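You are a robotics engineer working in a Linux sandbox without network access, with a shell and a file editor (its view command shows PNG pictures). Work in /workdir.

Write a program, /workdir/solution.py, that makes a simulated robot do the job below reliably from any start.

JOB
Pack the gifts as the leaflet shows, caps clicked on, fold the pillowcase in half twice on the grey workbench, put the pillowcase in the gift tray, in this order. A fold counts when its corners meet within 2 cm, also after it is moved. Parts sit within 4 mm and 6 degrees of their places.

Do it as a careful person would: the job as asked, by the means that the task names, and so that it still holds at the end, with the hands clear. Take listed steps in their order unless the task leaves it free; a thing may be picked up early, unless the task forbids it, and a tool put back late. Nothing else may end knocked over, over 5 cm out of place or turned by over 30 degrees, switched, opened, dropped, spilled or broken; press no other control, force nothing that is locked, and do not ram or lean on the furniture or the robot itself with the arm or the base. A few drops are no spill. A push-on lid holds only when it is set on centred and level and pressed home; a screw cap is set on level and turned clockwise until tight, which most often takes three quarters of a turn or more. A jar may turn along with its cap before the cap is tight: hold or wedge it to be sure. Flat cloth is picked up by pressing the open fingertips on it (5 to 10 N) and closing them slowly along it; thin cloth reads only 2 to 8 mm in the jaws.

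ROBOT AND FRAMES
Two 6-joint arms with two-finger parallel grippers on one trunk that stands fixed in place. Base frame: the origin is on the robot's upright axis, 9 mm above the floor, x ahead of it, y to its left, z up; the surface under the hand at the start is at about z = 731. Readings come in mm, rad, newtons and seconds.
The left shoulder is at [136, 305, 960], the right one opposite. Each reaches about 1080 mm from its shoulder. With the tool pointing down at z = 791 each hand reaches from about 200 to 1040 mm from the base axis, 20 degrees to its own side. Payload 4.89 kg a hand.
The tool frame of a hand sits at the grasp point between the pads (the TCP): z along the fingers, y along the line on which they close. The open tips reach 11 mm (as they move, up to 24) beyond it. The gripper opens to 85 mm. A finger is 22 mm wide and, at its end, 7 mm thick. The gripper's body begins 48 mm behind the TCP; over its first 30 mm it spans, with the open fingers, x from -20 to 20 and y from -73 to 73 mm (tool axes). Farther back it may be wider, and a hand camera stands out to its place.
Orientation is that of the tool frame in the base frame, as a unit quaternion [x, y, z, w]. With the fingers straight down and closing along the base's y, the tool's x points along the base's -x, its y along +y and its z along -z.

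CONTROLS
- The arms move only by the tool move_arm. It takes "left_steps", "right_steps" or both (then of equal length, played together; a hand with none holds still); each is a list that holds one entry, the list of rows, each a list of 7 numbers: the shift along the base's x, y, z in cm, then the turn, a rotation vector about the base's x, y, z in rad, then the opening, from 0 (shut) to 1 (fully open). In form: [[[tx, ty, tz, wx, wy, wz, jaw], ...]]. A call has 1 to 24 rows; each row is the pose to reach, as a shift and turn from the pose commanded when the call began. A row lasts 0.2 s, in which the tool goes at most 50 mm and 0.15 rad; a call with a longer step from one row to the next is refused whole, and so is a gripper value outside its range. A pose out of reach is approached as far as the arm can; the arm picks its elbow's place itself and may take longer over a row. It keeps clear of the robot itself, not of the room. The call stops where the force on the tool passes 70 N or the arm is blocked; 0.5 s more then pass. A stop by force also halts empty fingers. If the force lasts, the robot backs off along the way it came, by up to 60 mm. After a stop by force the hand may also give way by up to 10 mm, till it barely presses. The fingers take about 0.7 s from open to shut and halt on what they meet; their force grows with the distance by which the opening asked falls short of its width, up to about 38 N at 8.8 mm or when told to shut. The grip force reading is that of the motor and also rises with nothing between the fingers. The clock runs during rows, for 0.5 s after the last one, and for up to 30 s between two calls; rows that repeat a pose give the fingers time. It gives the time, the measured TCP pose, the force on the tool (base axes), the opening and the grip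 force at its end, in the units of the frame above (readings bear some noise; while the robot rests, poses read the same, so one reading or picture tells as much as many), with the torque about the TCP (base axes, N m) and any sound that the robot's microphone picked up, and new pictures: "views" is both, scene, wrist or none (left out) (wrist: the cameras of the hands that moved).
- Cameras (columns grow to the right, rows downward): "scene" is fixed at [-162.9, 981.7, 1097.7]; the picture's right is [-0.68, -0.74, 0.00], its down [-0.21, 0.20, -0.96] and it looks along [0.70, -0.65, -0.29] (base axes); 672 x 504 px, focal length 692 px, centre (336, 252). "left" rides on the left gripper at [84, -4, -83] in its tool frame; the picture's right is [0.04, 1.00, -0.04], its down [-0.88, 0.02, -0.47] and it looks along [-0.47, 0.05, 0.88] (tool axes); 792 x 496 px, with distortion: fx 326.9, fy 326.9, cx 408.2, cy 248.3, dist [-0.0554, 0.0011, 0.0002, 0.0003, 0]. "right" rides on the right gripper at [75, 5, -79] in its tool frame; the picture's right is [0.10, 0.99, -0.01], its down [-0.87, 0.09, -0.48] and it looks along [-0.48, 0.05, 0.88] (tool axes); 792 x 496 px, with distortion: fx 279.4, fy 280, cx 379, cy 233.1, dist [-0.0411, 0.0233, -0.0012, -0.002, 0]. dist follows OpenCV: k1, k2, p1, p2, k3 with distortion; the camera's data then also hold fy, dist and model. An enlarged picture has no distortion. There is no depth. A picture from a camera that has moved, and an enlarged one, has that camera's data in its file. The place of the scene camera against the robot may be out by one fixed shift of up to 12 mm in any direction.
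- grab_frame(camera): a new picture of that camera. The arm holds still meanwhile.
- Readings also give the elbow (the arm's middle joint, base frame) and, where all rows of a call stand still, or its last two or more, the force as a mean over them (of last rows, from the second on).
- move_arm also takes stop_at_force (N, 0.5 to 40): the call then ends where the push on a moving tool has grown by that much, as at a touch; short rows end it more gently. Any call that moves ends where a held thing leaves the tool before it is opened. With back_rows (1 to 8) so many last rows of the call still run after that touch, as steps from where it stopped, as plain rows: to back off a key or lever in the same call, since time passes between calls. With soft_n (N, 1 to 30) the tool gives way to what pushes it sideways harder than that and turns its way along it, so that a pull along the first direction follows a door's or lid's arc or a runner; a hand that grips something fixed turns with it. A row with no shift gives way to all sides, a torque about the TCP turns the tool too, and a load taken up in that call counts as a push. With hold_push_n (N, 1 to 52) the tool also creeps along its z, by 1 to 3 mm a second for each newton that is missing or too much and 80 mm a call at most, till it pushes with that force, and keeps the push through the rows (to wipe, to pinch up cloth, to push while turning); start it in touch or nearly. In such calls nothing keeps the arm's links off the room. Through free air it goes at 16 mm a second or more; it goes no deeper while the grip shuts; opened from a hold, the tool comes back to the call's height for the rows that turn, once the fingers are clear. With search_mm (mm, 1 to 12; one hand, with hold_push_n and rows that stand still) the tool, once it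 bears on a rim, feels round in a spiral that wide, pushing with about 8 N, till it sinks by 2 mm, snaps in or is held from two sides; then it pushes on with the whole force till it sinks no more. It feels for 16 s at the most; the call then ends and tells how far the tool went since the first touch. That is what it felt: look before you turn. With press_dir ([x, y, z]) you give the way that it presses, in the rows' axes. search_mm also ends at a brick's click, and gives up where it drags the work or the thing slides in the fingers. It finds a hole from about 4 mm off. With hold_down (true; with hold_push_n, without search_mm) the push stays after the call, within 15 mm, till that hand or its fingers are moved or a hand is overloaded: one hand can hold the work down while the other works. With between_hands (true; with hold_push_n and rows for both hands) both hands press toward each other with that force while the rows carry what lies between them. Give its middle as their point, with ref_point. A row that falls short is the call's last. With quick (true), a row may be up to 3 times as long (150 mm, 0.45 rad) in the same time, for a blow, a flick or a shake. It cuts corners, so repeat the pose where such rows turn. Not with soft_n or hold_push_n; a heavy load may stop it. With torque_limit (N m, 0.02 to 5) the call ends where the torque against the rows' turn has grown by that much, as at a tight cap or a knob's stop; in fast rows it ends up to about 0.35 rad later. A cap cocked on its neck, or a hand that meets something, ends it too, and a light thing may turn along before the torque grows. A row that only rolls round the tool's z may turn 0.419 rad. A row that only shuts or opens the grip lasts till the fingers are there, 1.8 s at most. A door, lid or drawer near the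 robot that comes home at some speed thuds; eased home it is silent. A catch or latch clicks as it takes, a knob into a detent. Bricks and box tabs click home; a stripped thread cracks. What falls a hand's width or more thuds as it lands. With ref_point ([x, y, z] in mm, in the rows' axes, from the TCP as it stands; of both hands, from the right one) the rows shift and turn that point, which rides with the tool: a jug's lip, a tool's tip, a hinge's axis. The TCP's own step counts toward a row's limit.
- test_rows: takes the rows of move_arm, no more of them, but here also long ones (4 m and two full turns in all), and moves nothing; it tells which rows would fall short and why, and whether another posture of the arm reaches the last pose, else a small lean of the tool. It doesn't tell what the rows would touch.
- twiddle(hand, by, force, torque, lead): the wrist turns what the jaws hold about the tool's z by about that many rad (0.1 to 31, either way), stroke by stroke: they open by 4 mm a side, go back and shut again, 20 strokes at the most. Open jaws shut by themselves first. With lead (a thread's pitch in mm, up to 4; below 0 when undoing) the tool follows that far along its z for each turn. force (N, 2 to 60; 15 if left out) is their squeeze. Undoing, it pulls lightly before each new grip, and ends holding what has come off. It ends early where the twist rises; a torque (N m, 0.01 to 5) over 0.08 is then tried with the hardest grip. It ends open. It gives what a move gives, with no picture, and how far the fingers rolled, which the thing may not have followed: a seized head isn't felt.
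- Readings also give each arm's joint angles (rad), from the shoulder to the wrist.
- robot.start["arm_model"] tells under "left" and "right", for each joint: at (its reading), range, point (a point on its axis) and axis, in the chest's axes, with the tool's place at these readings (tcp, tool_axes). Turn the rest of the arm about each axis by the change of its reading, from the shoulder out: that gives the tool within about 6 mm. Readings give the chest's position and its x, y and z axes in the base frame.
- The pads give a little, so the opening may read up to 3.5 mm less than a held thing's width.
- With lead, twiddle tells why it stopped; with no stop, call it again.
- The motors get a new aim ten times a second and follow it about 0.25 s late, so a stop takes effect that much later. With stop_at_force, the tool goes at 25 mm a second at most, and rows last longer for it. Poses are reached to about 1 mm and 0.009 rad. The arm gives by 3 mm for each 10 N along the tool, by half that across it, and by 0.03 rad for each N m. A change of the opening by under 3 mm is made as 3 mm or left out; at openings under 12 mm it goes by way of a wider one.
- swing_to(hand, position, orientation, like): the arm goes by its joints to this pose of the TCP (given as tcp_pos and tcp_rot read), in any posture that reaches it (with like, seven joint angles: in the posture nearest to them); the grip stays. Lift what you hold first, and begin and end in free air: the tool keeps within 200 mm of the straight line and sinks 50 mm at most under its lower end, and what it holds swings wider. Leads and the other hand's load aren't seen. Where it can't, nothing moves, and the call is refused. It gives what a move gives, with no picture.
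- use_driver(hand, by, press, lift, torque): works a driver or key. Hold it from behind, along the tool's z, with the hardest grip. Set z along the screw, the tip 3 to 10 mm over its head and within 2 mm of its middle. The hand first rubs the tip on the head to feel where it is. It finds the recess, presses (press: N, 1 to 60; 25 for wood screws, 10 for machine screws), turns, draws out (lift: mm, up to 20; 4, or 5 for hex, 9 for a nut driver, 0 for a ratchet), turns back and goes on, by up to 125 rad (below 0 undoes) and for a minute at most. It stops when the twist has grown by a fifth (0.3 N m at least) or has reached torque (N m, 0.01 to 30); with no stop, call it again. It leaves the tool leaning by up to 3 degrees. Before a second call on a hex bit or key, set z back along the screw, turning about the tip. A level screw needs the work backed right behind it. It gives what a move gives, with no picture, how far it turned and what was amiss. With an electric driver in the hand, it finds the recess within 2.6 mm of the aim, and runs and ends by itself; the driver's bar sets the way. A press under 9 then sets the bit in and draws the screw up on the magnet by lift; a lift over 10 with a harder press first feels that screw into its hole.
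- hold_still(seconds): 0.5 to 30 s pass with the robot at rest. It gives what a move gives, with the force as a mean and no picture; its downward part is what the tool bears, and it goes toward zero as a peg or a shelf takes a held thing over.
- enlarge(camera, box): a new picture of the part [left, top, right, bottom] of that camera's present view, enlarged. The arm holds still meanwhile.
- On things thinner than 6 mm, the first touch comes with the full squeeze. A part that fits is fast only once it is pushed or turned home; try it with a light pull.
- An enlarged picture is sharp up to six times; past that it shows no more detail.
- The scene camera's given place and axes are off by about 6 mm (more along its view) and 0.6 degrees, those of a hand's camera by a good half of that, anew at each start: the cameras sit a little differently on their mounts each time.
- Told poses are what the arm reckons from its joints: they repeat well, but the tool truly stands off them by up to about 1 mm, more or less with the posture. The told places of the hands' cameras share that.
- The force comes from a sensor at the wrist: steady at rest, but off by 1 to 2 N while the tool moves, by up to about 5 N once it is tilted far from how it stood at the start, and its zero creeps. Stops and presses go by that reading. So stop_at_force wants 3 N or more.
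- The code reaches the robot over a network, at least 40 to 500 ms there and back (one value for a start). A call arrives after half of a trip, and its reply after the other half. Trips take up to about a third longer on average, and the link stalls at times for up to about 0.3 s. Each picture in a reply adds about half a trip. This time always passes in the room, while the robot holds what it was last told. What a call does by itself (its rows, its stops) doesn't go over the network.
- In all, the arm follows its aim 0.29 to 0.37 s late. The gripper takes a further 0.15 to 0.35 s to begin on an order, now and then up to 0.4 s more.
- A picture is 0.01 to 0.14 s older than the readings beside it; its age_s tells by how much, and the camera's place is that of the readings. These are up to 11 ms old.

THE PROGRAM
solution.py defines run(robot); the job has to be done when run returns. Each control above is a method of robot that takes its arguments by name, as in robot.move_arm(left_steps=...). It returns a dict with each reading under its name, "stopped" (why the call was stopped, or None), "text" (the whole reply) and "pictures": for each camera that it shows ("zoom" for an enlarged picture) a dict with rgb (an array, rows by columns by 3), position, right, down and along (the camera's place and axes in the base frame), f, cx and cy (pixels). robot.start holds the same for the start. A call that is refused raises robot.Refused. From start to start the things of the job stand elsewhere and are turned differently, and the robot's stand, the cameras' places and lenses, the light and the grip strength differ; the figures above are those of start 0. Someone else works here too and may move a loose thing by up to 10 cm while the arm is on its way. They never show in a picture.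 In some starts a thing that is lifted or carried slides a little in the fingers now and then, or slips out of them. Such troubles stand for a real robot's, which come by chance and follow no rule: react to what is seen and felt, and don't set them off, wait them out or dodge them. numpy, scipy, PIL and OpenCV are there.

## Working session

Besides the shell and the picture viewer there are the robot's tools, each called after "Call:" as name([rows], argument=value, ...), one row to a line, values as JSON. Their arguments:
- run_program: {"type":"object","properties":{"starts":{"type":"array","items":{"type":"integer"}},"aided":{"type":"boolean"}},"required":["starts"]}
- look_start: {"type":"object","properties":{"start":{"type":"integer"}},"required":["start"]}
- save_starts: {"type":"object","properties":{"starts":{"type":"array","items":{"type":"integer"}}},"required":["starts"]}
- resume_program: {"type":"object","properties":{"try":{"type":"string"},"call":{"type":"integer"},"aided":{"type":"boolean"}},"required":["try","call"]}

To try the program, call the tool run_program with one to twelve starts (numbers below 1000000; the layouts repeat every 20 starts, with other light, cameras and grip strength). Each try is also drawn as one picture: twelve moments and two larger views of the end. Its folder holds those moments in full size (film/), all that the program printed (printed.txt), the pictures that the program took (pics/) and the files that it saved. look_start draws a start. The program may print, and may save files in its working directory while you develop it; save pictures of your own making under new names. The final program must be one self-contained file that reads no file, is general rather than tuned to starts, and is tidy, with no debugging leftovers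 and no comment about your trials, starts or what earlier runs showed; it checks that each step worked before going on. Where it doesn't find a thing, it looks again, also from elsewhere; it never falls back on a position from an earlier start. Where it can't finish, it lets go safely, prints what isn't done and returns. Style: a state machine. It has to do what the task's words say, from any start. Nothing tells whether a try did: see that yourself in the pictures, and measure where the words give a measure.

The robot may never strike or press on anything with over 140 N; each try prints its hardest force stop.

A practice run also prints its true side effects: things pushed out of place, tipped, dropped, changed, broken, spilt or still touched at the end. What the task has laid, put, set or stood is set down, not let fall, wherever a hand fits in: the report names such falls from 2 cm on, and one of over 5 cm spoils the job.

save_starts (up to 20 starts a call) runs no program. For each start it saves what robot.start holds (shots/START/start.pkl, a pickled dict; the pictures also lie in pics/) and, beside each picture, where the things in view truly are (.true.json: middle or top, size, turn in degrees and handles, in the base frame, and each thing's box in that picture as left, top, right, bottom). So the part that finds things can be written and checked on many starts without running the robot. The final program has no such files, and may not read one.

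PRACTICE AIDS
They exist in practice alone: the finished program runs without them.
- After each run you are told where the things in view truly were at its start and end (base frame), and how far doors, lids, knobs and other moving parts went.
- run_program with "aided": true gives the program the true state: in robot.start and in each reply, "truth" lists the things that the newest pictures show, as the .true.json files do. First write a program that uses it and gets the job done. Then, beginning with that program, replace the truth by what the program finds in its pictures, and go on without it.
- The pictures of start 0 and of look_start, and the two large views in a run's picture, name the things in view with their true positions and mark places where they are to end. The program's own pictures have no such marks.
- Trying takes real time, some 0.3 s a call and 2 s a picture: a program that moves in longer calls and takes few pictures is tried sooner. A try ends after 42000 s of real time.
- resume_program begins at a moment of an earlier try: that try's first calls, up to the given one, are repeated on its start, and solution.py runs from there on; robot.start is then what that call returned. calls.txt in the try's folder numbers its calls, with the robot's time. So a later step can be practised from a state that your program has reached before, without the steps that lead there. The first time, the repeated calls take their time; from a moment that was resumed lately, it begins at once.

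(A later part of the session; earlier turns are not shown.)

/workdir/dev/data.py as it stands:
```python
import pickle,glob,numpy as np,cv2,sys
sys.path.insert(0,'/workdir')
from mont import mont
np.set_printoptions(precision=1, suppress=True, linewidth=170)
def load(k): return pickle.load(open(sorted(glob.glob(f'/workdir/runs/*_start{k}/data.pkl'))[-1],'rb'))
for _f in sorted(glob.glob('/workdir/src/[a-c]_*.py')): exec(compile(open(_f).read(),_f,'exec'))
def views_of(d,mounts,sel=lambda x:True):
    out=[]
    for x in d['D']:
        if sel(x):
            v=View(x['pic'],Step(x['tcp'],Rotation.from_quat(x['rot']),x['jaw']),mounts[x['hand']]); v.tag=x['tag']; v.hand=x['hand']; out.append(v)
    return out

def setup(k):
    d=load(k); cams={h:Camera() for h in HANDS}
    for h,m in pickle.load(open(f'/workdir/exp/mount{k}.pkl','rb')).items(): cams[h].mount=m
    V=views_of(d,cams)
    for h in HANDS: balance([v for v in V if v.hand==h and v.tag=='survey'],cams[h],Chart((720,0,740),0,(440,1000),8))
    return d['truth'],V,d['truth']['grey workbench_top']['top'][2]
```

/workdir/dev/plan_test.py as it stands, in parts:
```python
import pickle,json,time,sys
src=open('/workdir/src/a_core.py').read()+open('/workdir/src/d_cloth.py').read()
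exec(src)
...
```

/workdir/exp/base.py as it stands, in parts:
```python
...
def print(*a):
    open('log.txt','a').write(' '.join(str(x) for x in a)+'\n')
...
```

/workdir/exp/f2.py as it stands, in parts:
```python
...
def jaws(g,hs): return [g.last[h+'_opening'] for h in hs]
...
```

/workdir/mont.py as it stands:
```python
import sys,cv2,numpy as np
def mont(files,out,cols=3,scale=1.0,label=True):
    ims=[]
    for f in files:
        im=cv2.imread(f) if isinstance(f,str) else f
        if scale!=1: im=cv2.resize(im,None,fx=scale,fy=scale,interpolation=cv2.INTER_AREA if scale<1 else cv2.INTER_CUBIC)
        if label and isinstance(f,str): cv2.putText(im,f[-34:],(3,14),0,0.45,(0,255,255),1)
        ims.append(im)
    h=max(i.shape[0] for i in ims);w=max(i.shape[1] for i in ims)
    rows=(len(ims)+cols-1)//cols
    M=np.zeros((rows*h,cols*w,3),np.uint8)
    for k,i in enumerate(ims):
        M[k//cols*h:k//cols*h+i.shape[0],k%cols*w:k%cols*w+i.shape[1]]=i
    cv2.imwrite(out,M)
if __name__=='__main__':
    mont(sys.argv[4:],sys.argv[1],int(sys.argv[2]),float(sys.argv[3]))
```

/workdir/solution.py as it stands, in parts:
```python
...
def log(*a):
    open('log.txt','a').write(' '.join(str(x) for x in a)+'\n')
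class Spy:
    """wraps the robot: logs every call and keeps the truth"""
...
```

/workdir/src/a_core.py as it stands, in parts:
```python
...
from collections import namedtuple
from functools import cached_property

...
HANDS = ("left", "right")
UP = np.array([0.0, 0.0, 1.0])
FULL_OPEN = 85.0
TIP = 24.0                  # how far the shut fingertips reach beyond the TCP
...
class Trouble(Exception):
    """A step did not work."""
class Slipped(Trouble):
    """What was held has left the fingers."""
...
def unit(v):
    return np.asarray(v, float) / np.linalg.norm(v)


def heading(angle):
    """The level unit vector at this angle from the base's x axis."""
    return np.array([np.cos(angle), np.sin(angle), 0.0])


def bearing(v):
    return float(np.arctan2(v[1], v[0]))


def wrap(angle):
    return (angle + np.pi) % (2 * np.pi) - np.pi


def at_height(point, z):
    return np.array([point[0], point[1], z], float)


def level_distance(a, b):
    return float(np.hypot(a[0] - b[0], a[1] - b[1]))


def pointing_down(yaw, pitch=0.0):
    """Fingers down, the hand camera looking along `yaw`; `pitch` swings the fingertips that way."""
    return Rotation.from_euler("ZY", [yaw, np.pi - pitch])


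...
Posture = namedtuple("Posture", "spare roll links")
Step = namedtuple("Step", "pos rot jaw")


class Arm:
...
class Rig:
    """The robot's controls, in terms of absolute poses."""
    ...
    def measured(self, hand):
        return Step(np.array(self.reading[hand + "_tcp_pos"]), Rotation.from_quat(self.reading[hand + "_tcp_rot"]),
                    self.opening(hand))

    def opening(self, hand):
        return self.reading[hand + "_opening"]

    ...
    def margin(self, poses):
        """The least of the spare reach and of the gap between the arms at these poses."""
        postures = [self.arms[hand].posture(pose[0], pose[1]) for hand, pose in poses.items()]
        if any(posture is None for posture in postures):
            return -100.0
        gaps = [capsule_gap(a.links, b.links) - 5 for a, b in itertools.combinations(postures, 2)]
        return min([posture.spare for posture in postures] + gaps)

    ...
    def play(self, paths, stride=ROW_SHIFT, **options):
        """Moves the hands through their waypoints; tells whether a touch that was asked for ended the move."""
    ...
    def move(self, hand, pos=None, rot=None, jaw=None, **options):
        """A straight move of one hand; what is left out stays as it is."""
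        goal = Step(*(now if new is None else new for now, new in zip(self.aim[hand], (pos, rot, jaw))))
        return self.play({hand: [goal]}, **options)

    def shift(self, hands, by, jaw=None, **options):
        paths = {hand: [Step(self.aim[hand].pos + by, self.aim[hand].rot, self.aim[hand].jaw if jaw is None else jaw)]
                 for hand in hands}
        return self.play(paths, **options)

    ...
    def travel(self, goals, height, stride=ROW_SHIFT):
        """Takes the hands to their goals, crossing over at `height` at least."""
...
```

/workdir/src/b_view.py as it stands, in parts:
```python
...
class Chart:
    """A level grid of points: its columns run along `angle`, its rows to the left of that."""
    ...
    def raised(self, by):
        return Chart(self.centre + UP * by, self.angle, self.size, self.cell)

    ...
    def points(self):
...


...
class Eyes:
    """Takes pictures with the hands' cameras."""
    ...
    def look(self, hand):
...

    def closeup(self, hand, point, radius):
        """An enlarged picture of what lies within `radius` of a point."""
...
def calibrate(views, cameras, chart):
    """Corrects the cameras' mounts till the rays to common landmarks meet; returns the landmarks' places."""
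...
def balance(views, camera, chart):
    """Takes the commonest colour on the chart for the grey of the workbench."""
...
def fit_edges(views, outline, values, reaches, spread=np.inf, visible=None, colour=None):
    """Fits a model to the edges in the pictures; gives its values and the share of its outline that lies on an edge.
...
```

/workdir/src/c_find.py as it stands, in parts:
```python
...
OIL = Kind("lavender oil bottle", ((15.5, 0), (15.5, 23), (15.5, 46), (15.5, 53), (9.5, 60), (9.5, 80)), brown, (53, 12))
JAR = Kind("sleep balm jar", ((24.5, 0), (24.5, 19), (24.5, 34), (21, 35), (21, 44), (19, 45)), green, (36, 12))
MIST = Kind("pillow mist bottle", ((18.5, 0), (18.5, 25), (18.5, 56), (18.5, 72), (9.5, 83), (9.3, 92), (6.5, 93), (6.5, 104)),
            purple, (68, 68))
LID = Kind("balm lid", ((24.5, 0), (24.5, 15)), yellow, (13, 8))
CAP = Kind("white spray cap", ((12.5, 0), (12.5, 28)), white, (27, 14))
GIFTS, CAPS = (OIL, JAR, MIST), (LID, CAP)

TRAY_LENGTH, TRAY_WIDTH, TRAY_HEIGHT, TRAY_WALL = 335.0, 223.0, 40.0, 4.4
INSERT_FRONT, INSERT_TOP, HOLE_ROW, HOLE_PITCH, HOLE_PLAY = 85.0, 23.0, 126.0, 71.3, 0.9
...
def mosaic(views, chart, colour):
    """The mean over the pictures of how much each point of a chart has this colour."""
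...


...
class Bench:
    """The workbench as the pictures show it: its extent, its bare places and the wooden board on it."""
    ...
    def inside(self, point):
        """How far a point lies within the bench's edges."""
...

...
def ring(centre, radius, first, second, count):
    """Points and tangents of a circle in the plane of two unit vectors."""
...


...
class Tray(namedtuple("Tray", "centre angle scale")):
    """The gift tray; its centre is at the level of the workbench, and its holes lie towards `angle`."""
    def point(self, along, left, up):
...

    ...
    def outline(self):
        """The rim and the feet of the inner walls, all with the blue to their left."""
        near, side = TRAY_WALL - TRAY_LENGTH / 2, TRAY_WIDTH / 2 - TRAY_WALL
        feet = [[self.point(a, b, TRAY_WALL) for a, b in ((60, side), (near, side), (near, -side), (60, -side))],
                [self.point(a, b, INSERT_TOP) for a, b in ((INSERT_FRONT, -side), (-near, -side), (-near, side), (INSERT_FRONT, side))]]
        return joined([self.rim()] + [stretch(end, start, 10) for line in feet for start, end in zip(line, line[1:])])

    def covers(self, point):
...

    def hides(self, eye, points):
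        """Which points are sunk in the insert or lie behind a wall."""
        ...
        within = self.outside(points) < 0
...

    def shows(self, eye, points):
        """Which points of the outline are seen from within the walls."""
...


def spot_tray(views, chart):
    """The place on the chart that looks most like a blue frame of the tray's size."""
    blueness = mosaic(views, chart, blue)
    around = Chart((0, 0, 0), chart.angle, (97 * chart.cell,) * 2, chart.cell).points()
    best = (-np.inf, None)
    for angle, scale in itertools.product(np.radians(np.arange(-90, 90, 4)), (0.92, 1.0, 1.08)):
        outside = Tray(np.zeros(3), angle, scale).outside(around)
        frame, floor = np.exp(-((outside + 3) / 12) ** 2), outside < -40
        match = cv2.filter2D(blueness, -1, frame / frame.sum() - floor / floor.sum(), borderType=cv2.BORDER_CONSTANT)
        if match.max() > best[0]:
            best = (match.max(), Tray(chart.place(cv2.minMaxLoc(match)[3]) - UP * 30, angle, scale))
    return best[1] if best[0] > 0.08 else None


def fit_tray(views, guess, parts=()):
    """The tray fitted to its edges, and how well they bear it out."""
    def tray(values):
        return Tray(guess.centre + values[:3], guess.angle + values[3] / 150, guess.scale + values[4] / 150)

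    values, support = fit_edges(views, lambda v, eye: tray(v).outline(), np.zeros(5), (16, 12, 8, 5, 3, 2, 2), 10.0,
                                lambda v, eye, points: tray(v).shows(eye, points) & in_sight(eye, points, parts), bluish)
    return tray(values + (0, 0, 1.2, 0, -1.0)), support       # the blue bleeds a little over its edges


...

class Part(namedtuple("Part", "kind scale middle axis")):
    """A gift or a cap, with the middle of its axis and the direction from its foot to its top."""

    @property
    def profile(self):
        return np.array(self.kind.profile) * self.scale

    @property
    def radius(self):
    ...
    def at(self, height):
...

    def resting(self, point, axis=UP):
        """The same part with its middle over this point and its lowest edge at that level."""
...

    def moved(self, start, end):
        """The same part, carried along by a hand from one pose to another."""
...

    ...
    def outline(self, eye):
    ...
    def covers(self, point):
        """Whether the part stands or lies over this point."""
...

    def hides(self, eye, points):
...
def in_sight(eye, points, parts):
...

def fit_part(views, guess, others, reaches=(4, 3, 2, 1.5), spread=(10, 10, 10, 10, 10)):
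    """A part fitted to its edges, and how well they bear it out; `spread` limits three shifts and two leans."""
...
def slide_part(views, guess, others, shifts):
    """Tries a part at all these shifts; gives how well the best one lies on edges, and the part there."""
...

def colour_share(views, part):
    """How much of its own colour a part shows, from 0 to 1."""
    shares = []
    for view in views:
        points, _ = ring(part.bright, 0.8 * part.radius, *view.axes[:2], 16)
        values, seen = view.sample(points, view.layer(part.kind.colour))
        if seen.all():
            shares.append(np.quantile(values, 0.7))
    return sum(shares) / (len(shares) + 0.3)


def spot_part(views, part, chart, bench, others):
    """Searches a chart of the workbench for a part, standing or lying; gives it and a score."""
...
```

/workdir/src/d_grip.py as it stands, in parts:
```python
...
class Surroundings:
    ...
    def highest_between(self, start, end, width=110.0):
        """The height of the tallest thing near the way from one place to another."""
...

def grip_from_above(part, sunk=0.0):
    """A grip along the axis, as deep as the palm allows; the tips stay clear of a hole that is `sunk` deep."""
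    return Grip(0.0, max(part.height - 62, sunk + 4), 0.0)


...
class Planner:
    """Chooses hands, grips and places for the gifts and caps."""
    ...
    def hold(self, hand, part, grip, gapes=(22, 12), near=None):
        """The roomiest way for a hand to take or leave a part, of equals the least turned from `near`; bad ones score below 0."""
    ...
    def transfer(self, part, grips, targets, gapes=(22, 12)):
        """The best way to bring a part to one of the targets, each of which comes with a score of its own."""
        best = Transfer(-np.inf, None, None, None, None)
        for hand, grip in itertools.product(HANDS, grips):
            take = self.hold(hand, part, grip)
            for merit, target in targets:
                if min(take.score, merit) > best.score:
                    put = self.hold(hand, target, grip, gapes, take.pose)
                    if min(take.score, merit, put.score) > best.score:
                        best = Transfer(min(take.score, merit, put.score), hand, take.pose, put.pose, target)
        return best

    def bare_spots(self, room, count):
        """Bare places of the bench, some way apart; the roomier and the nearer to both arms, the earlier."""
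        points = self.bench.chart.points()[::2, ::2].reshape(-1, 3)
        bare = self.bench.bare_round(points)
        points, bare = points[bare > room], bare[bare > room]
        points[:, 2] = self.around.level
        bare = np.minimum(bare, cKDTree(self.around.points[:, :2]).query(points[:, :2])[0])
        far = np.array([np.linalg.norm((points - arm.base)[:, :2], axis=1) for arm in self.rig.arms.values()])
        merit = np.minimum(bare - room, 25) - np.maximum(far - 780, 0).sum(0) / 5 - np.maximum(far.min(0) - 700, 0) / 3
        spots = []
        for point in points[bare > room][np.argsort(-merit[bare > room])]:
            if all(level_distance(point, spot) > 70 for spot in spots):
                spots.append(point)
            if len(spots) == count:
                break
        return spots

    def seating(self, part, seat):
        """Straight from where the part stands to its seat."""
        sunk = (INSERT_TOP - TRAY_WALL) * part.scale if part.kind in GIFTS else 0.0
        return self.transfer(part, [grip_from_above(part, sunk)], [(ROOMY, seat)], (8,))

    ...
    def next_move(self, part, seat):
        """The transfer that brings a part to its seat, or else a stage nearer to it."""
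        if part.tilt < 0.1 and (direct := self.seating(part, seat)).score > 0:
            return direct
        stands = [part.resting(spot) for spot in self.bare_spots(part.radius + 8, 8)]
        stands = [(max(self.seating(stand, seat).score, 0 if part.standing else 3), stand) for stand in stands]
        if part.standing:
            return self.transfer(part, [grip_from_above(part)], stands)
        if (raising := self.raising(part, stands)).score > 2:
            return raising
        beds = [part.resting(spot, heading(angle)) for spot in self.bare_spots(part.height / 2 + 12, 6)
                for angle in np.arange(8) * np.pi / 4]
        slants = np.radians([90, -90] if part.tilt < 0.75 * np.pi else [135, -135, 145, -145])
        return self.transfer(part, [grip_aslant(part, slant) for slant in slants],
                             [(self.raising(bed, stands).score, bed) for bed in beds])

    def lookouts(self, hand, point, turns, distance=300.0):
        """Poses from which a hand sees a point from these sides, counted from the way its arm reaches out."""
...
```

```bash
cd /workdir && cat > src/f_pack.py <<'E'


# ---------------------------------------------------------------- the state machine

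class State(Enum):
    SURVEY = auto()
    FIND_TRAY = auto()
    CHOOSE_PART = auto()
    SEARCH_PARTS = auto()
    FIND_PART = auto()
    TAKE_PART = auto()
    SET_DOWN = auto()
    SEAT_PART = auto()
    PRESS_CAP = auto()
    CHECK_PART = auto()
    FIND_CLOTH = auto()
    DONE = auto()
    GIVEN_UP = auto()


WORKPLACE = Chart((640, 0, 740), 0, (960, 1700), 4)
SURVEY_POSES = ((430, 300, 1100, 0, -0.25), (560, 480, 1080, -1.57, 0.1), (420, 330, 980, 0, 0.1), (580, 260, 1080, 1.57, -0.45))
CRUISE = 175.0                  # at this height an empty hand passes over all the gifts
CAPPED = {LID: (JAR, 36.0), CAP: (MIST, 83.0)}          # what each cap closes, and how far above its foot


class Packing:
    """The states that find the gifts and their caps and pack them."""

    def __init__(self, robot):
        self.rig = Rig(robot)
        self.eyes = Eyes(self.rig)
        self.bench = self.tray = None
        self.slots = {}             # the hole of each gift
        self.parts = {}             # each part as it was last seen
        self.packed = set()
        self.clicked = set()
        self.kind = self.transfer = self.held = None

    @property
    def level(self):
        return self.tray.centre[2]

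    def others(self, kind):
        return [part for part in self.parts.values() if part.kind is not kind]

    def planner(self, without=None):
        return Planner(self.rig, self.bench, self.tray, self.others(without))

    def nearest_hand(self, point):
        return min(HANDS, key=lambda hand: level_distance(point, self.rig.arms[hand].base))

    def go(self, hand, pose):
        """Takes an empty hand to a pose, once the other one is out of the way."""
        for idle in set(HANDS) - {hand}:
            rest = self.planner().rest(idle)
            if np.linalg.norm(self.rig.aim[idle].pos - rest.pos) > 20:
                self.rig.travel({idle: rest}, self.level + CRUISE)
        self.rig.travel({hand: pose}, self.level + CRUISE)

    def look_round(self, point, radius=None, distance=300.0, turns=(-1.3, 0.0, 1.3)):
        """Pictures of a point from several sides: whole ones, and enlarged ones if a radius is given."""
        hand = self.nearest_hand(point)
        whole, close = [], []
        for pose in self.planner().lookouts(hand, point, turns, distance):
            self.go(hand, pose)
            whole.append(self.eyes.look(hand))
            if radius:
                close.append(self.eyes.closeup(hand, point, radius))
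        if not whole:
            raise Trouble("there is no place to look from")
        return whole, close

    def look_over_bench(self):
        views = []
        for x, y, z, yaw, pitch in SURVEY_POSES:
            self.rig.travel({hand: Step(np.array([x, side * y, z], float), pointing_down(side * yaw, pitch), FULL_OPEN)
                             for hand, side in zip(HANDS, (1, -1))}, 960)
            views += [self.eyes.look(hand) for hand in HANDS]
        return views

    def spot_parts(self, views, kinds):
        for kind in kinds:
            self.parts.pop(kind, None)
        for kind in sorted(kinds, key=(MIST, JAR, OIL, LID, CAP).index):
            part, _ = spot_part(views, Part(kind, self.tray.scale, np.zeros(3), UP), self.bench.chart, self.bench,
                                [self.tray, *self.parts.values()])
            if part:
                self.parts[kind] = part

    def seat(self, kind):
        """A part as it is to sit in the tray."""
        gift, height = CAPPED.get(kind, (kind, 0.0))
        return Part(kind, self.tray.scale, None, UP).resting(self.tray.point(HOLE_ROW, self.slots[gift] * HOLE_PITCH, TRAY_FLOOR + height))

    def survey(self):
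        """Calibrates the cameras, and finds the bench, the tray and roughly the parts."""
        views = self.look_over_bench()
        cameras = list(self.eyes.cameras.values())
        fine = Chart(WORKPLACE.centre, 0, WORKPLACE.size, 1.3)
        calibrate(views, cameras, fine)
        for camera in cameras:
            balance([view for view in views if view.camera is camera], camera, Chart((720, 0, 740), 0, (440, 1000), 8))
        self.bench, self.tray = Bench(views, WORKPLACE), spot_tray(views, WORKPLACE)
        near = self.look_round(self.tray.point(50, 0, 0), distance=360)[0]
        self.tray, _ = fit_tray(near, self.tray)
        if len(self.bench.board):
            views += self.look_round(np.median(self.bench.board, axis=0), distance=360)[0]
        calibrate(views + near, cameras, fine)
        self.tray, support = fit_tray(near, self.tray)
        if support < 0.3:
            raise Trouble("the gift tray is not in sight")
        self.bench = Bench(views + near, WORKPLACE.raised(self.level - WORKPLACE.centre[2]))
        self.spot_parts(views, GIFTS + CAPS)
        return State.FIND_TRAY

    def find_tray(self):
        """Sees where the tray stands now; the first time, also which hole suits which gift."""
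        whole, close = self.look_round(self.tray.point(HOLE_ROW, 0, INSERT_TOP), None if self.slots else 90, 330, (0.0,))
        packed = [self.parts[kind] for kind in self.packed]
        tray, support = refit_tray(whole, self.tray, packed)
        if support < 0.3:
            whole = self.look_over_bench()
            tray, support = refit_tray(whole, spot_tray(whole, self.bench.chart)._replace(scale=self.tray.scale))
        if support < 0.2:
            raise Trouble("the gift tray is not in sight")
        self.tray = tray
        self.parts.update({kind: self.seat(kind) for kind in self.packed})
        if not self.slots:
            suits = {(slot, kind): fit_hole(close, tray, slot, kind)[1] for slot in (-1, 0, 1) for kind in GIFTS}
            slots = max(itertools.permutations((-1, 0, 1)), key=lambda order: sum(suits[pair] for pair in zip(order, GIFTS)))
            if min(suits[pair] for pair in zip(slots, GIFTS)) < 0.5:
                raise Trouble("the holes of the tray are not in sight")
            self.slots = dict(zip(GIFTS, slots))
        return State.CHOOSE_PART

    def choose_part(self):
        """The leaflet's order: the three gifts, then the two caps."""
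        self.kind = next((kind for kind in GIFTS + CAPS if kind not in self.packed), None)
        if self.kind is None:
            return State.FIND_CLOTH
        return State.FIND_PART if self.kind in self.parts else State.SEARCH_PARTS

    def search_parts(self):
        self.spot_parts(self.look_over_bench(), set(GIFTS + CAPS) - self.packed)
        return State.CHOOSE_PART

    def find_part(self):
        """Looks closely where the part was last seen, and round about if it is not there."""
        last = self.parts[self.kind]
        whole, close = self.look_round(last.middle, last.height / 2 + 40)
        part, score = spot_part(close, last, Chart(at_height(last.middle, self.level), 0, (200, 200), 3), self.bench,
                                [self.tray, *self.others(self.kind)])
        if score < 0.4:
            self.spot_parts(whole, [self.kind])
            return State.CHOOSE_PART
        self.parts[self.kind] = part
        return State.TAKE_PART

    def take_part(self):
        """Makes sure from above that the part is still there, grips it and lifts it."""
        rig, part = self.rig, self.parts[self.kind]
        planner = self.planner(self.kind)
        self.transfer = score, hand, take, put, target = planner.next_move(part, self.seat(self.kind))
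        if score < -2:
            raise Trouble(f"no hand fits round the {self.kind.name}")
        back = way_back(take, part)
        self.go(hand, take._replace(pos=take.pos + back))
        seen, support = confirm_part([self.eyes.closeup(hand, part.middle, part.height / 2 + 30)], part,
                                     [self.tray, *self.others(self.kind)])
        if support < 0.35:
            return State.FIND_PART
        take = take._replace(pos=take.pos + seen.middle - part.middle)
        rig.move(hand, take.pos + back)
        if rig.move(hand, take.pos, stride=5, stop_at_force=5):
            if np.linalg.norm(rig.measured(hand).pos - take.pos) > 5:
                raise Trouble(f"the fingers met something on their way to the {self.kind.name}")
            rig.shift([hand], UP * 1.5)
        rig.move(hand, jaw=0.0)
        if not -5 < rig.opening(hand) - 2 * part.radius < 3:
            rig.move(hand, jaw=take.jaw)
            raise Trouble(f"the {self.kind.name} is not squarely in the jaws")
        grasp = rig.measured(hand)
        self.held = seen.moved(grasp, TOOL)
        self.held = self.held._replace(middle=self.held.middle * (1, 0, 1), axis=unit(self.held.axis * (1, 0, 1)))
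        rig.shift([hand], UP * (planner.around.highest_between(grasp.pos, put.pos) + 25 - seen.lowest))
        return State.SEAT_PART if self.tray.covers(target.middle) else State.SET_DOWN

    def carry(self, pose):
        """Takes the held part to a pose at its present height, and makes sure that it is still in the jaws."""
        hand = self.transfer.hand
        self.rig.travel({hand: pose._replace(jaw=0.0)}, self.rig.aim[hand].pos[2], stride=35)
        if self.rig.opening(hand) < 2 * self.held.radius - 8:
            raise Slipped(f"the {self.kind.name} slipped in the fingers")

    def release(self, jaw):
        """Opens the jaws and draws them off the part."""
        hand = self.transfer.hand
        pose = self.rig.measured(hand)
        self.parts[self.kind], self.held = self.held.moved(TOOL, pose), None
        self.rig.move(hand, jaw=jaw)
        self.rig.shift([hand], way_back(pose, self.parts[self.kind]), stride=25)

    def set_down(self):
        """Sets the part down on the bench, where the next grip can take it."""
        _, hand, _, put, target = self.transfer
        self.carry(put._replace(pos=put.pos + UP * 14))
        if not self.rig.move(hand, put.pos - UP * 10, stride=2, stop_at_force=4):
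            raise Trouble(f"the {self.kind.name} did not reach the bench")
        self.release(put.jaw)
        self.parts[self.kind] = target
        return State.TAKE_PART

    def see_seat(self, hand):
        """The seat of the held part, from a close look at its hole or at the gift that it closes."""
        seat = self.seat(self.kind)
        hiding = [self.held.moved(TOOL, self.rig.measured(hand))]
        if self.kind in GIFTS:
            view = self.eyes.closeup(hand, seat.at(INSERT_TOP - TRAY_FLOOR), seat.radius + 20)
            centre, support = fit_hole([view], self.tray, self.slots[self.kind], self.kind, hiding + self.others(self.kind))
        else:
            gift = self.seat(CAPPED[self.kind][0])
            view = self.eyes.closeup(hand, gift.at(0.7 * gift.height), gift.radius + 25)
            gift, support = confirm_part([view], gift, [self.tray, *hiding, *(self.parts[kind] for kind in self.packed - {gift.kind})])
            centre = gift.at(gift.height)
        if support < 0.35:
            raise Trouble(f"the seat of the {self.kind.name} is not where it was")
        return seat._replace(middle=at_height(centre, seat.middle[2]))

    def see_held(self, hand):
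        """Sees how the part sits between the fingers."""
        pose = self.rig.measured(hand)
        part = self.held.moved(TOOL, pose)
        part, support = fit_held(self.eyes.closeup(hand, part.middle, part.height / 2 + 20), part, pose)
        if support > 0.35:
            self.held = part.moved(pose, TOOL)

    def seat_part(self):
        """Lowers a gift into its hole, or a cap on to its gift."""
        rig, (_, hand, _, put, _) = self.rig, self.transfer
        above = put._replace(pos=at_height(put.pos, rig.aim[hand].pos[2]))
        aside = above._replace(pos=above.pos - put.rot.apply([40, 0, 0]))
        self.carry(aside if rig.margin({hand: aside}) > 5 else above)
        seat = self.see_seat(hand)
        self.see_held(hand)
        rot = put.rot * Rotation.align_vectors(-UP, self.held.axis)[0] if self.held.tilt < np.pi - 0.05 else put.rot
        home = seat.at(0) - rot.apply(self.held.at(0))
        self.carry(Step(home + UP * (ENTRY[self.kind] * seat.scale + 8), rot, 0.0))
        rig.move(hand, home - UP * 6, stride=2, stop_at_force=5)
        if rig.measured(hand).pos[2] - home[2] > 0.65 * ENTRY[self.kind]:
            rig.play({hand: [rig.aim[hand]] * 4}, hold_push_n=9, search_mm=4)
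        if self.kind in CAPS:
            rig.play({hand: [rig.aim[hand]] * 5}, hold_push_n=12)
        if rig.measured(hand).pos[2] - home[2] > 0.8 * ENTRY[self.kind]:
            rig.move(hand, at_height(rig.aim[hand].pos, above.pos[2]), stride=15)
            return State.SEAT_PART
        self.release(put.jaw)
        return State.PRESS_CAP if self.kind in CAPS else State.CHECK_PART

    def press_cap(self):
        """Presses on the middle of the cap with the shut fingertips till it clicks."""
        rig, (_, hand, _, put, _) = self.rig, self.transfer
        cap = self.parts[self.kind]
        top = cap.at(cap.height) + UP * TIP
        rig.play({hand: [Step(top + UP * 25, put.rot, 0.0)] * 5})
        rig.move(hand, top - UP * 15, stride=3, stop_at_force=5)
        for push in (25, 40, 52):
            rig.play({hand: [rig.aim[hand]] * 6}, hold_push_n=push)
            if "snap" in "".join(rig.sounds):
                self.clicked.add(self.kind)
                break
        rig.shift([hand], UP * 80, stride=20)
        return State.CHECK_PART

    def check_part(self):
        seat = self.seat(self.kind)
        whole, close = self.look_round(seat.middle, seat.height / 2 + 30, turns=(-1.0, 0.6))
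        self.tray, _ = refit_tray(whole, self.tray, [seat, *(self.parts[kind] for kind in self.packed)])
        self.parts.update({kind: self.seat(kind) for kind in self.packed})
        seat = self.seat(self.kind)
        part, support = fit_part(close, seat, [self.tray, *(self.parts[kind] for kind in self.packed - {CAPPED.get(self.kind, [None])[0]})])
        self.checked = part, support
        self.rig.sounds.clear()
        self.packed.add(self.kind)
        self.parts[self.kind] = seat
        return State.CHOOSE_PART
E
python3 - <<'E'
p='/workdir/src/a_core.py'; s=open(p).read()
s=s.replace("from functools","from enum import Enum, auto\nfrom functools")
s=s.replace('''Step = namedtuple("Step", "pos rot jaw")
''','''Step = namedtuple("Step", "pos rot jaw")
TOOL = Step(np.zeros(3), Rotation.identity(), 0.0)
''')
open(p,'w').write(s)
p='/workdir/src/c_find.py'; s=open(p).read()
s=s.replace("TRAY_HEIGHT, TRAY_WALL = 335.0, 223.0, 40.0, 4.4","TRAY_HEIGHT, TRAY_WALL, TRAY_FLOOR = 335.0, 223.0, 40.0, 4.4, 4.2")
s=s.replace("self.point(a, b, TRAY_WALL)","self.point(a, b, TRAY_FLOOR)")
s=s.replace('''    blueness = mosaic(views, chart, blue)''','''    blueness = mosaic(views, chart.raised(30), blue)''')
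s=s.replace(" - UP * 30, angle, scale))\n    return best[1] if best[0] > 0.08 else None",''', angle, scale))
    if best[0] < 0.08:
        raise Trouble("the gift tray is not in sight")
    return best[1]''')
a=s.index('def fit_tray'); b=s.index('class Part')
s=s[:a]+'''def fit_tray(views, guess, parts=(), spread=10.0):
    """The tray fitted to its edges, and how well they bear it out."""
    def blue_frame(values):         # the blue bleeds a little over the tray's edges
        return tray(values + (0, 0, -1.2, 0, 1.0))

    def tray(values):
        return Tray(guess.centre + values[:3], guess.angle + values[3] / 150, guess.scale + values[4] / 150)

    values, support = fit_edges(views, lambda v, eye: blue_frame(v).outline(), np.zeros(5), (16, 12, 8, 5, 3, 2, 2), spread,
                                lambda v, eye, points: blue_frame(v).shows(eye, points) & in_sight(eye, points, parts), bluish)
    return tray(values), support


def refit_tray(views, tray, parts=()):
    """The same for a tray whose size and level are known."""
    return fit_tray(views, tray, parts, np.array([10, 10, 0.001, 10, 0.001]))


def fit_hole(views, tray, slot, kind, parts=()):
    """The mouth of a hole of the tray (slot -1, 0 or 1), and how well it suits this gift."""
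    radius = kind.profile[0][0] * tray.scale + HOLE_PLAY
    return fit_edges(views, lambda v, eye: ring(v, radius, heading(0), heading(np.pi / 2), 40),
                     tray.point(HOLE_ROW, slot * HOLE_PITCH, INSERT_TOP), (4, 3, 2, 1.5), (3.0, 3.0, 0.3),
                     lambda v, eye, points: in_sight(eye, points, parts) & ~tray.hides(eye, points + UP * 2))


'''+s[b:]
s=s.replace('''def colour_share(''','''def confirm_part(views, part, others):
    """Fits a part that can only have been shifted a little along the bench."""
    _, guess = slide_part(views, part, others, Chart((0, 0, 0), 0, (17, 17), 0.5).points().reshape(-1, 3))
    return fit_part(views, guess, others, (2, 1.5, 1.5), (3, 3, 0.1, 0.1, 0.1))


def fit_held(view, guess, pose):
    """Fits a part that can only have slid and swung between the pads of a hand at this pose."""
    x, y, z = pose.rot.as_matrix().T

    def part(values):
        return guess._replace(middle=guess.middle + x * values[0] + z * values[1],
                              axis=Rotation.from_rotvec(y * values[2] / 25).apply(guess.axis))

    fits = [fit_edges([view], lambda v, eye: part(v).outline(eye), (0, slid, 0), (3, 2, 1.5, 1.5), (1.0, 3.0, 0.5),
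                      lambda v, eye, points: in_sight(eye, points, [part(v)])) for slid in (0, 4, 8)]
    values, support = max(fits, key=lambda fit: fit[1] - 0.005 * np.linalg.norm(fit[0]))
    return part(values), support


def colour_share(''')
open(p,'w').write(s)
p='/workdir/src/d_grip.py'; s=open(p).read()
s=s.replace("INSERT_TOP - TRAY_WALL","INSERT_TOP - TRAY_FLOOR")
s=s.replace('''def grip_from_above''','''def way_back(pose, part):
    """The shift along the fingers that takes their tips well above a part."""
    down = pose.rot.apply(UP)
    return down * min((part.highest + 25 - pose.pos[2]) / down[2] - TIP, -65)


def grip_from_above''')
open(p,'w').write(s)
p='/workdir/src/f_pack.py'; s=open(p).read()
s=s.replace('''

class Packing''','''ENTRY = {OIL: 19.0, JAR: 19.0, MIST: 19.0, LID: 9.0, CAP: 21.0}          # how far a part sinks from the rim to its seat


class Packing''')
open(p,'w').write(s)
E
cat > dev/h_pack.py <<'E'

import pickle,traceback
class Dev(Packing):
    def find_cloth(self): return State.DONE
def run(robot):
    spy=Spy(robot); job=Dev(spy); D=[]; cur=['',None]
    view=job.eyes.view
    def keep(hand,p):
        m=job.rig.measured(hand); q=dict(p); q['jpg']=cv2.imencode('.png',q.pop('rgb'))[1]
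        D.append(dict(tag=cur[0],kind=job.kind and job.kind.name,n=spy.n,hand=hand,pic=q,tcp=m.pos,rot=m.rot.as_quat(),jaw=m.jaw,truth=dict(spy.truth),zoom=p.get('dist') is None,
                      tray=job.tray and tuple(job.tray),parts={k.name:(v.middle,v.axis) for k,v in job.parts.items()},held=job.held and (job.held.middle,job.held.axis)))
        return view(hand,p)
    job.eyes.view=keep
    def err(p):
        t=spy.truth.get(p.kind.name)
        return '%s e%s tilt %.0f/%s'%(p.kind.name,p.middle-t['centre'],np.degrees(p.tilt),t['tilt']) if t else '%s at %s tilt %.0f'%(p.kind.name,p.middle,np.degrees(p.tilt))
    def watch(name,show):
        f=globals()[name]
        def g(*a,**k):
            t=time.time(); r=f(*a,**k); log('TR  ',name,show(r),'%.1fs'%(time.time()-t)); return r
        globals()[name]=g
    for n in ('spot_part','confirm_part','fit_held'): watch(n,lambda r:(err(r[0]) if r[0] else 'none')+' sc %.2f'%r[1])
    def trayerr(r):
        t=spy.truth.get('gift tray')
        return '%s %.1f %.3f sup %.2f'%(r[0].centre-at_height(t['centre'],t['foot_top_z'][0]),np.degrees(r[0].angle)-90-t['yaw'],r[0].scale-t['size'][1]/335,r[1]) if t else '%s sup %.2f'%r
    watch('fit_tray',trayerr)
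    state=State.SURVEY; count=0
    try:
        while state not in (State.DONE,State.GIVEN_UP) and count<70:
            count+=1; cur[0]=state.name; log('TR',state.name,job.kind and job.kind.name,'n',spy.n)
            try:
                new=getattr(job,state.name.lower())()
                if state is State.TAKE_PART: log('TR   plan %.1f'%job.transfer.score,job.transfer.hand,job.transfer.target.middle)
                if state is State.CHECK_PART: log('TR   check',err(job.checked[0]),'off',job.checked[0].middle-job.seat(job.kind).middle,'sup %.2f'%job.checked[1],len(job.clicked))
                state=new
            except Trouble as e:
                log('TR TROUBLE',e)
                h=job.transfer.hand
                if isinstance(e,Slipped):
                    job.parts[job.kind]=job.held.resting(at_height(job.rig.aim[h].pos,job.level)); job.held=None
                elif job.held: break
                state=State.CHOOSE_PART
    except Exception: log('TR EXC',traceback.format_exc())
    finally:
        pickle.dump(dict(D=D,truth=spy.truth,cams={h:(c.mount,c.cast) for h,c in job.eyes.cameras.items()}),open('pack.pkl','wb'))
E
cat > build.sh <<'E'
#!/bin/bash
# usage: build.sh harness...
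cd /workdir; fs=""; for h in "$@"; do fs="$fs dev/$h.py"; done
cat src/[a-z]_*.py $fs > solution.py; python3 -m pyflakes solution.py 2>/dev/null | grep -v "unable to detect" | head; python3 -c "import ast;ast.parse(open('solution.py').read())"
E
chmod +x build.sh; ./build.sh h_base h_pack; df -h /workdir | tail -1
cat > dev/t_plan.py <<'E'
exec(open('/workdir/dev/data.py').read())
exec(open('/workdir/src/d_grip.py').read())
import time
class R: start=pickle.load(open('/workdir/shots/0/start.pkl','rb'))
rig=Rig(R)
for k in map(int,sys.argv[1:]):
    T,V,zt=setup(k); s=T['gift tray']['size'][1]/335
    N=[v for v in V if v.hand=='left' and v.tag in ('survey','near')]; found=[]
    B=Bench([v for v in V if v.tag in ('survey','near')],Chart((640,0,zt),0,(840,1700),4))
    tray=Tray(at_height(T['gift tray']['centre'],zt),np.radians(T['gift tray']['yaw']+90),s)
    for kind in (MIST,JAR,OIL,LID,CAP):
        p=spot_part(N,Part(kind,s,np.zeros(3),UP),B.chart,B,found)[0]
        found.append(p._replace(axis=-p.axis,middle=np.array(T[kind.name]['centre'])) if p.tilt>2.5 else p)
    for kind,slot,up in ((OIL,-1,0),(JAR,0,0),(MIST,1,0),(LID,0,36),(CAP,1,83)):
        p=[q for q in found if q.kind is kind][0]; found=[q for q in found if q.kind is not kind]
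        seat=p.resting(tray.point(HOLE_ROW,slot*HOLE_PITCH,4+up)); out=[]
        for i in range(4):
            t=time.time(); m=Planner(rig,B,tray,found).next_move(p,seat)
            if m.hand is None: out.append('NONE'); break
            rel=m.target.middle-tray.centre
            out.append('%s %.0f lean %d to (%d,%d) yaw %d %.1fs'%(m.hand[0],m.score,np.degrees(np.arccos(-m.take.rot.apply(UP)[2])),rel@heading(tray.angle),rel@heading(tray.angle+np.pi/2),np.degrees(wrap(bearing(m.put.rot.apply([-1,0,0]))-tray.angle)),time.time()-t)); p=m.target
            if p is seat: break
        found.append(seat); print(k,kind.name[:8],' | '.join(out),flush=True)
E
python3 dev/t_plan.py 2000 2005 2009 2016 2017 2019
```

```text
/dev/vda        252G  3.9G   78G   5% /
2000 lavender l 11 lean 1 to (-157,172) yaw -14 0.5s | r 11 lean 0 to (126,-71) yaw -14 0.1s
2000 sleep ba l 9 lean 0 to (-157,172) yaw -44 0.5s | r 9 lean 0 to (126,0) yaw 31 0.1s
2000 pillow m l 13 lean 0 to (-157,172) yaw -14 0.4s | r 13 lean 0 to (125,71) yaw 45 0.1s
2000 balm lid l 8 lean 0 to (-157,172) yaw -44 0.5s | r 8 lean 0 to (126,0) yaw -44 0.1s
2000 white sp l 7 lean 1 to (-82,178) yaw -14 0.5s | r 7 lean 0 to (125,71) yaw -14 0.1s
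2005 lavender r 12 lean 0 to (136,-77) yaw 53 0.1s
2005 sleep ba l 12 lean 1 to (-168,178) yaw -52 0.5s | r 12 lean 0 to (136,0) yaw 37 0.1s
2005 pillow m l 14 lean 1 to (-150,568) yaw 7 0.6s | r 14 lean 0 to (136,77) yaw 7 0.1s
2005 balm lid l 8 lean 0 to (-77,562) yaw 22 0.5s | r 8 lean 0 to (136,0) yaw 37 0.1s
2005 white sp l 8 lean 54 to (-150,568) yaw 82 0.8s | r 8 lean 0 to (136,77) yaw 7 0.1s
2009 lavender l 11 lean 45 to (-141,583) yaw 89 0.6s | r 11 lean 0 to (134,-75) yaw 13 0.1s
2009 sleep ba r 10 lean 0 to (134,0) yaw 43 0.0s
2009 pillow m r 14 lean 0 to (134,75) yaw 13 0.0s
2009 balm lid r 8 lean 0 to (134,0) yaw 43 0.1s
2009 white sp l 8 lean 2 to (-53,563) yaw -31 0.6s | r 8 lean 0 to (134,75) yaw 13 0.1s
2016 lavender l 10 lean 1 to (106,561) yaw 55 6.3s | l 10 lean 45 to (-52,168) yaw 69 0.5s | r 10 lean 0 to (121,-68) yaw 9 0.1s
2016 sleep ba l 10 lean 1 to (-52,168) yaw -64 0.5s | r 10 lean 0 to (121,0) yaw -35 0.1s
2016 pillow m r 10 lean 0 to (121,68) yaw -49 0.1s
2016 balm lid l 7 lean 15 to (-52,168) yaw 85 0.4s | r 8 lean 0 to (121,0) yaw 39 0.1s
2016 white sp l 7 lean 53 to (-44,169) yaw -95 0.7s | r 7 lean 0 to (121,68) yaw 9 0.1s
2017 lavender l 11 lean 0 to (-133,177) yaw -8 0.5s | r 11 lean 0 to (129,-73) yaw -8 0.1s
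2017 sleep ba l 11 lean 0 to (-21,573) yaw -8 0.6s | r 11 lean 0 to (129,0) yaw 36 0.1s
2017 pillow m l 13 lean 45 to (-38,567) yaw 21 0.8s | r 14 lean 0 to (129,73) yaw -53 0.1s
2017 balm lid r 7 lean 0 to (129,0) yaw -38 0.1s
2017 white sp l 7 lean 0 to (-47,561) yaw -8 0.5s | r 7 lean 0 to (129,73) yaw -8 0.1s
2019 lavender l 10 lean 0 to (-150,176) yaw -5 0.7s | r 10 lean 0 to (118,-67) yaw -5 0.1s
2019 sleep ba l 10 lean 11 to (-169,684) yaw -5 0.8s | r 10 lean 0 to (118,0) yaw -35 0.1s
2019 pillow m l 10 lean 44 to (-78,170) yaw 85 0.7s | r 10 lean 0 to (118,67) yaw -49 0.1s
2019 balm lid l 7 lean 10 to (-70,169) yaw -95 0.5s | r 7 lean 0 to (118,0) yaw -49 0.1s
2019 white sp r 2 lean 0 to (118,67) yaw -79 0.2s
```

```bash
cd /workdir && python3 - <<'E'
p='/workdir/src/d_grip.py'; s=open(p).read()
s=s.replace('''        merit = np.minimum(bare - room, 25) - np.maximum(far - 780, 0).sum(0) / 5 - np.maximum(far.min(0) - 700, 0) / 3
''','''        inside = np.array([self.bench.inside(point) for point in points])
        merit = np.minimum(bare - room, 20) - np.maximum(far - 780, 0).sum(0) / 5 + np.minimum(inside, 200) / 3
''')
s=s.replace('''        for point in points[bare > room][np.argsort(-merit[bare > room])]:''','''        usable = (bare > room) & (inside > 90)
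        for point in points[usable][np.argsort(-merit[usable])]:''')
s=s.replace("self.seating(part, seat)).score > 0:","self.seating(part, seat)).score > 3:")
s=s.replace('''        stands = [(max(self.seating(stand, seat).score, 0 if part.standing else 3), stand) for stand in stands]''','''        stands = [(max(self.seating(stand, seat).score, -1 if part.standing else 3), stand) for stand in stands]''')
s=s.replace('''                if min(take.score, merit) > best.score:
                    put = self.hold(hand, target, grip, gapes, take.pose)
                    if min(take.score, merit, put.score) > best.score:''','''                if min(take.score, merit) > best.score + 1:
                    put = self.hold(hand, target, grip, gapes, take.pose)
                    if min(take.score, merit, put.score) > best.score + 1:''')
open(p,'w').write(s)
p='/workdir/src/f_pack.py'; s=open(p).read()
s=s.replace('''        self.parts[self.kind] = part
        return State.TAKE_PART''','''        self.parts[self.kind] = part._replace(axis=UP) if part.tilt < 0.07 else part
        return State.TAKE_PART''')
s=s.replace('''        if score < 0.4:''','''        if part and part.kind in CAPS and part.axis[2] < -0.7:
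            part = part._replace(axis=-part.axis)
        if score < 0.4:''')
open(p,'w').write(s)
E
./build.sh h_base h_pack
cat > tr.sh <<'E'
#!/bin/bash
# usage: tr.sh run [grep]
cd /workdir; for d in $(ls -d runs/$1* | sort -V); do echo "== $d"; tail -3 $d/printed.txt | cut -c1-250; grep -E "${2:-^TR|Error|File}" $d/log.txt | sed 's/^TR //' | cut -c1-${3:-200}; done
E
chmod +x tr.sh
```

```text
(no output)
```

Call:
run_program(starts=[2000,2016], aided=true)

```text
start 2000: the program ran to its end; ended at 517 s after 262 calls; force stops 0; side effects: none; picture: runs/029_start2000/film.png
truly, at the start (base frame, mm): pillow mist bottle middle [692.0, 629.0, 791.0], turned -49.0 degrees; sleep balm jar middle [500.0, 507.0, 761.0], turned 4.0 degrees; lavender oil bottle middle [606.0, 560.0, 779.0], turned 139.0 degrees; white spray cap middle [718.0, 522.0, 753.0], turned -111.0 degrees; balm lid middle [599.0, 443.0, 747.0], turned 126.0 degrees; pillowcase middle [688.0, 191.0, 731.0], its own corners [[452.0, 298.0, 732.0], [520.0, 4.0, 732.0], [914.0, 90.0, 733.0], [846.0, 383.0, 732.0]], 100% lying open; grey workbench top [865.0, 203.0, 731.0], turned -76.0 degrees; gift tray top [715.0, -178.0, 735.0], turned -76.0 degrees; small gift board middle [616.0, 522.0, 735.0], turned -65.0 degrees; gift tray middle [753.0, -169.0, 751.0], turned -76.0 degrees
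truly, at the end (base frame, mm): pillow mist bottle middle [859.0, -70.0, 787.0], turned 5.0 degrees; sleep balm jar middle [876.0, -139.0, 757.0], turned -7.0 degrees; lavender oil bottle middle [891.0, -208.0, 775.0], turned 139.0 degrees; white spray cap middle [859.0, -70.0, 831.0], turned -96.0 degrees; balm lid middle [876.0, -139.0, 779.0], turned -173.0 degrees; pillowcase middle [688.0, 191.0, 731.0], its own corners [[452.0, 298.0, 732.0], [520.0, 4.0, 732.0], [914.0, 90.0, 733.0], [846.0, 383.0, 732.0]], 100% lying open; grey workbench top [865.0, 203.0, 731.0], turned -76.0 degrees; gift tray top [714.0, -178.0, 735.0], turned -76.0 degrees; gift tray middle [753.0, -169.0, 751.0], turned -76.0 degrees; small gift board middle [616.0, 522.0, 735.0], turned -65.0 degrees; gift set leaflet middle [1140.0, 86.0, 857.0], turned -66.0 degrees

start 2016: the program ran to its end; ended at 600 s after 293 calls; force stops 0; side effects: none; picture: runs/029_start2016/film.png
truly, at the start (base frame, mm): pillow mist bottle middle [500.0, 292.0, 807.0], turned 131.0 degrees; sleep balm jar middle [496.0, 410.0, 771.0], turned -48.0 degrees; lavender oil bottle middle [802.0, 256.0, 764.0], turned 86.0 degrees; white spray cap middle [669.0, 210.0, 761.0], turned -8.0 degrees; balm lid middle [579.0, 331.0, 765.0], turned -3.0 degrees; pillowcase middle [607.0, -11.0, 750.0], its own corners [[432.0, 180.0, 750.0], [378.0, -117.0, 750.0], [774.0, -194.0, 751.0], [828.0, 102.0, 750.0]], 100% lying open; grey workbench top [773.0, -71.0, 749.0], turned -100.0 degrees; gift tray top [486.0, -361.0, 753.0], turned -100.0 degrees; small gift board middle [621.0, 310.0, 753.0], turned -92.0 degrees; gift tray middle [524.0, -367.0, 768.0], turned -100.0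 degrees; gift set leaflet middle [923.0, -253.0, 876.0], turned -88.0 degrees
truly, at the end (base frame, mm): pillow mist bottle middle [655.0, -319.0, 803.0], turned 64.0 degrees; sleep balm jar middle [645.0, -388.0, 774.0], turned 148.0 degrees; lavender oil bottle middle [631.0, -456.0, 791.0], turned 49.0 degrees; white spray cap middle [655.0, -319.0, 845.0], turned 42.0 degrees; balm lid middle [645.0, -388.0, 795.0], turned -14.0 degrees; pillowcase middle [607.0, -11.0, 750.0], its own corners [[432.0, 180.0, 750.0], [378.0, -117.0, 750.0], [774.0, -194.0, 751.0], [828.0, 102.0, 750.0]], 100% lying open; grey workbench top [773.0, -71.0, 749.0], turned -100.0 degrees; gift tray top [487.0, -361.0, 753.0], turned -100.0 degrees; gift tray middle [524.0, -367.0, 768.0], turned -100.0 degrees; gift set leaflet middle [923.0, -253.0, 876.0], turned -88.0 degrees; small gift board middle [621.0, 310.0, 753.0], turned -92.0 degrees
```

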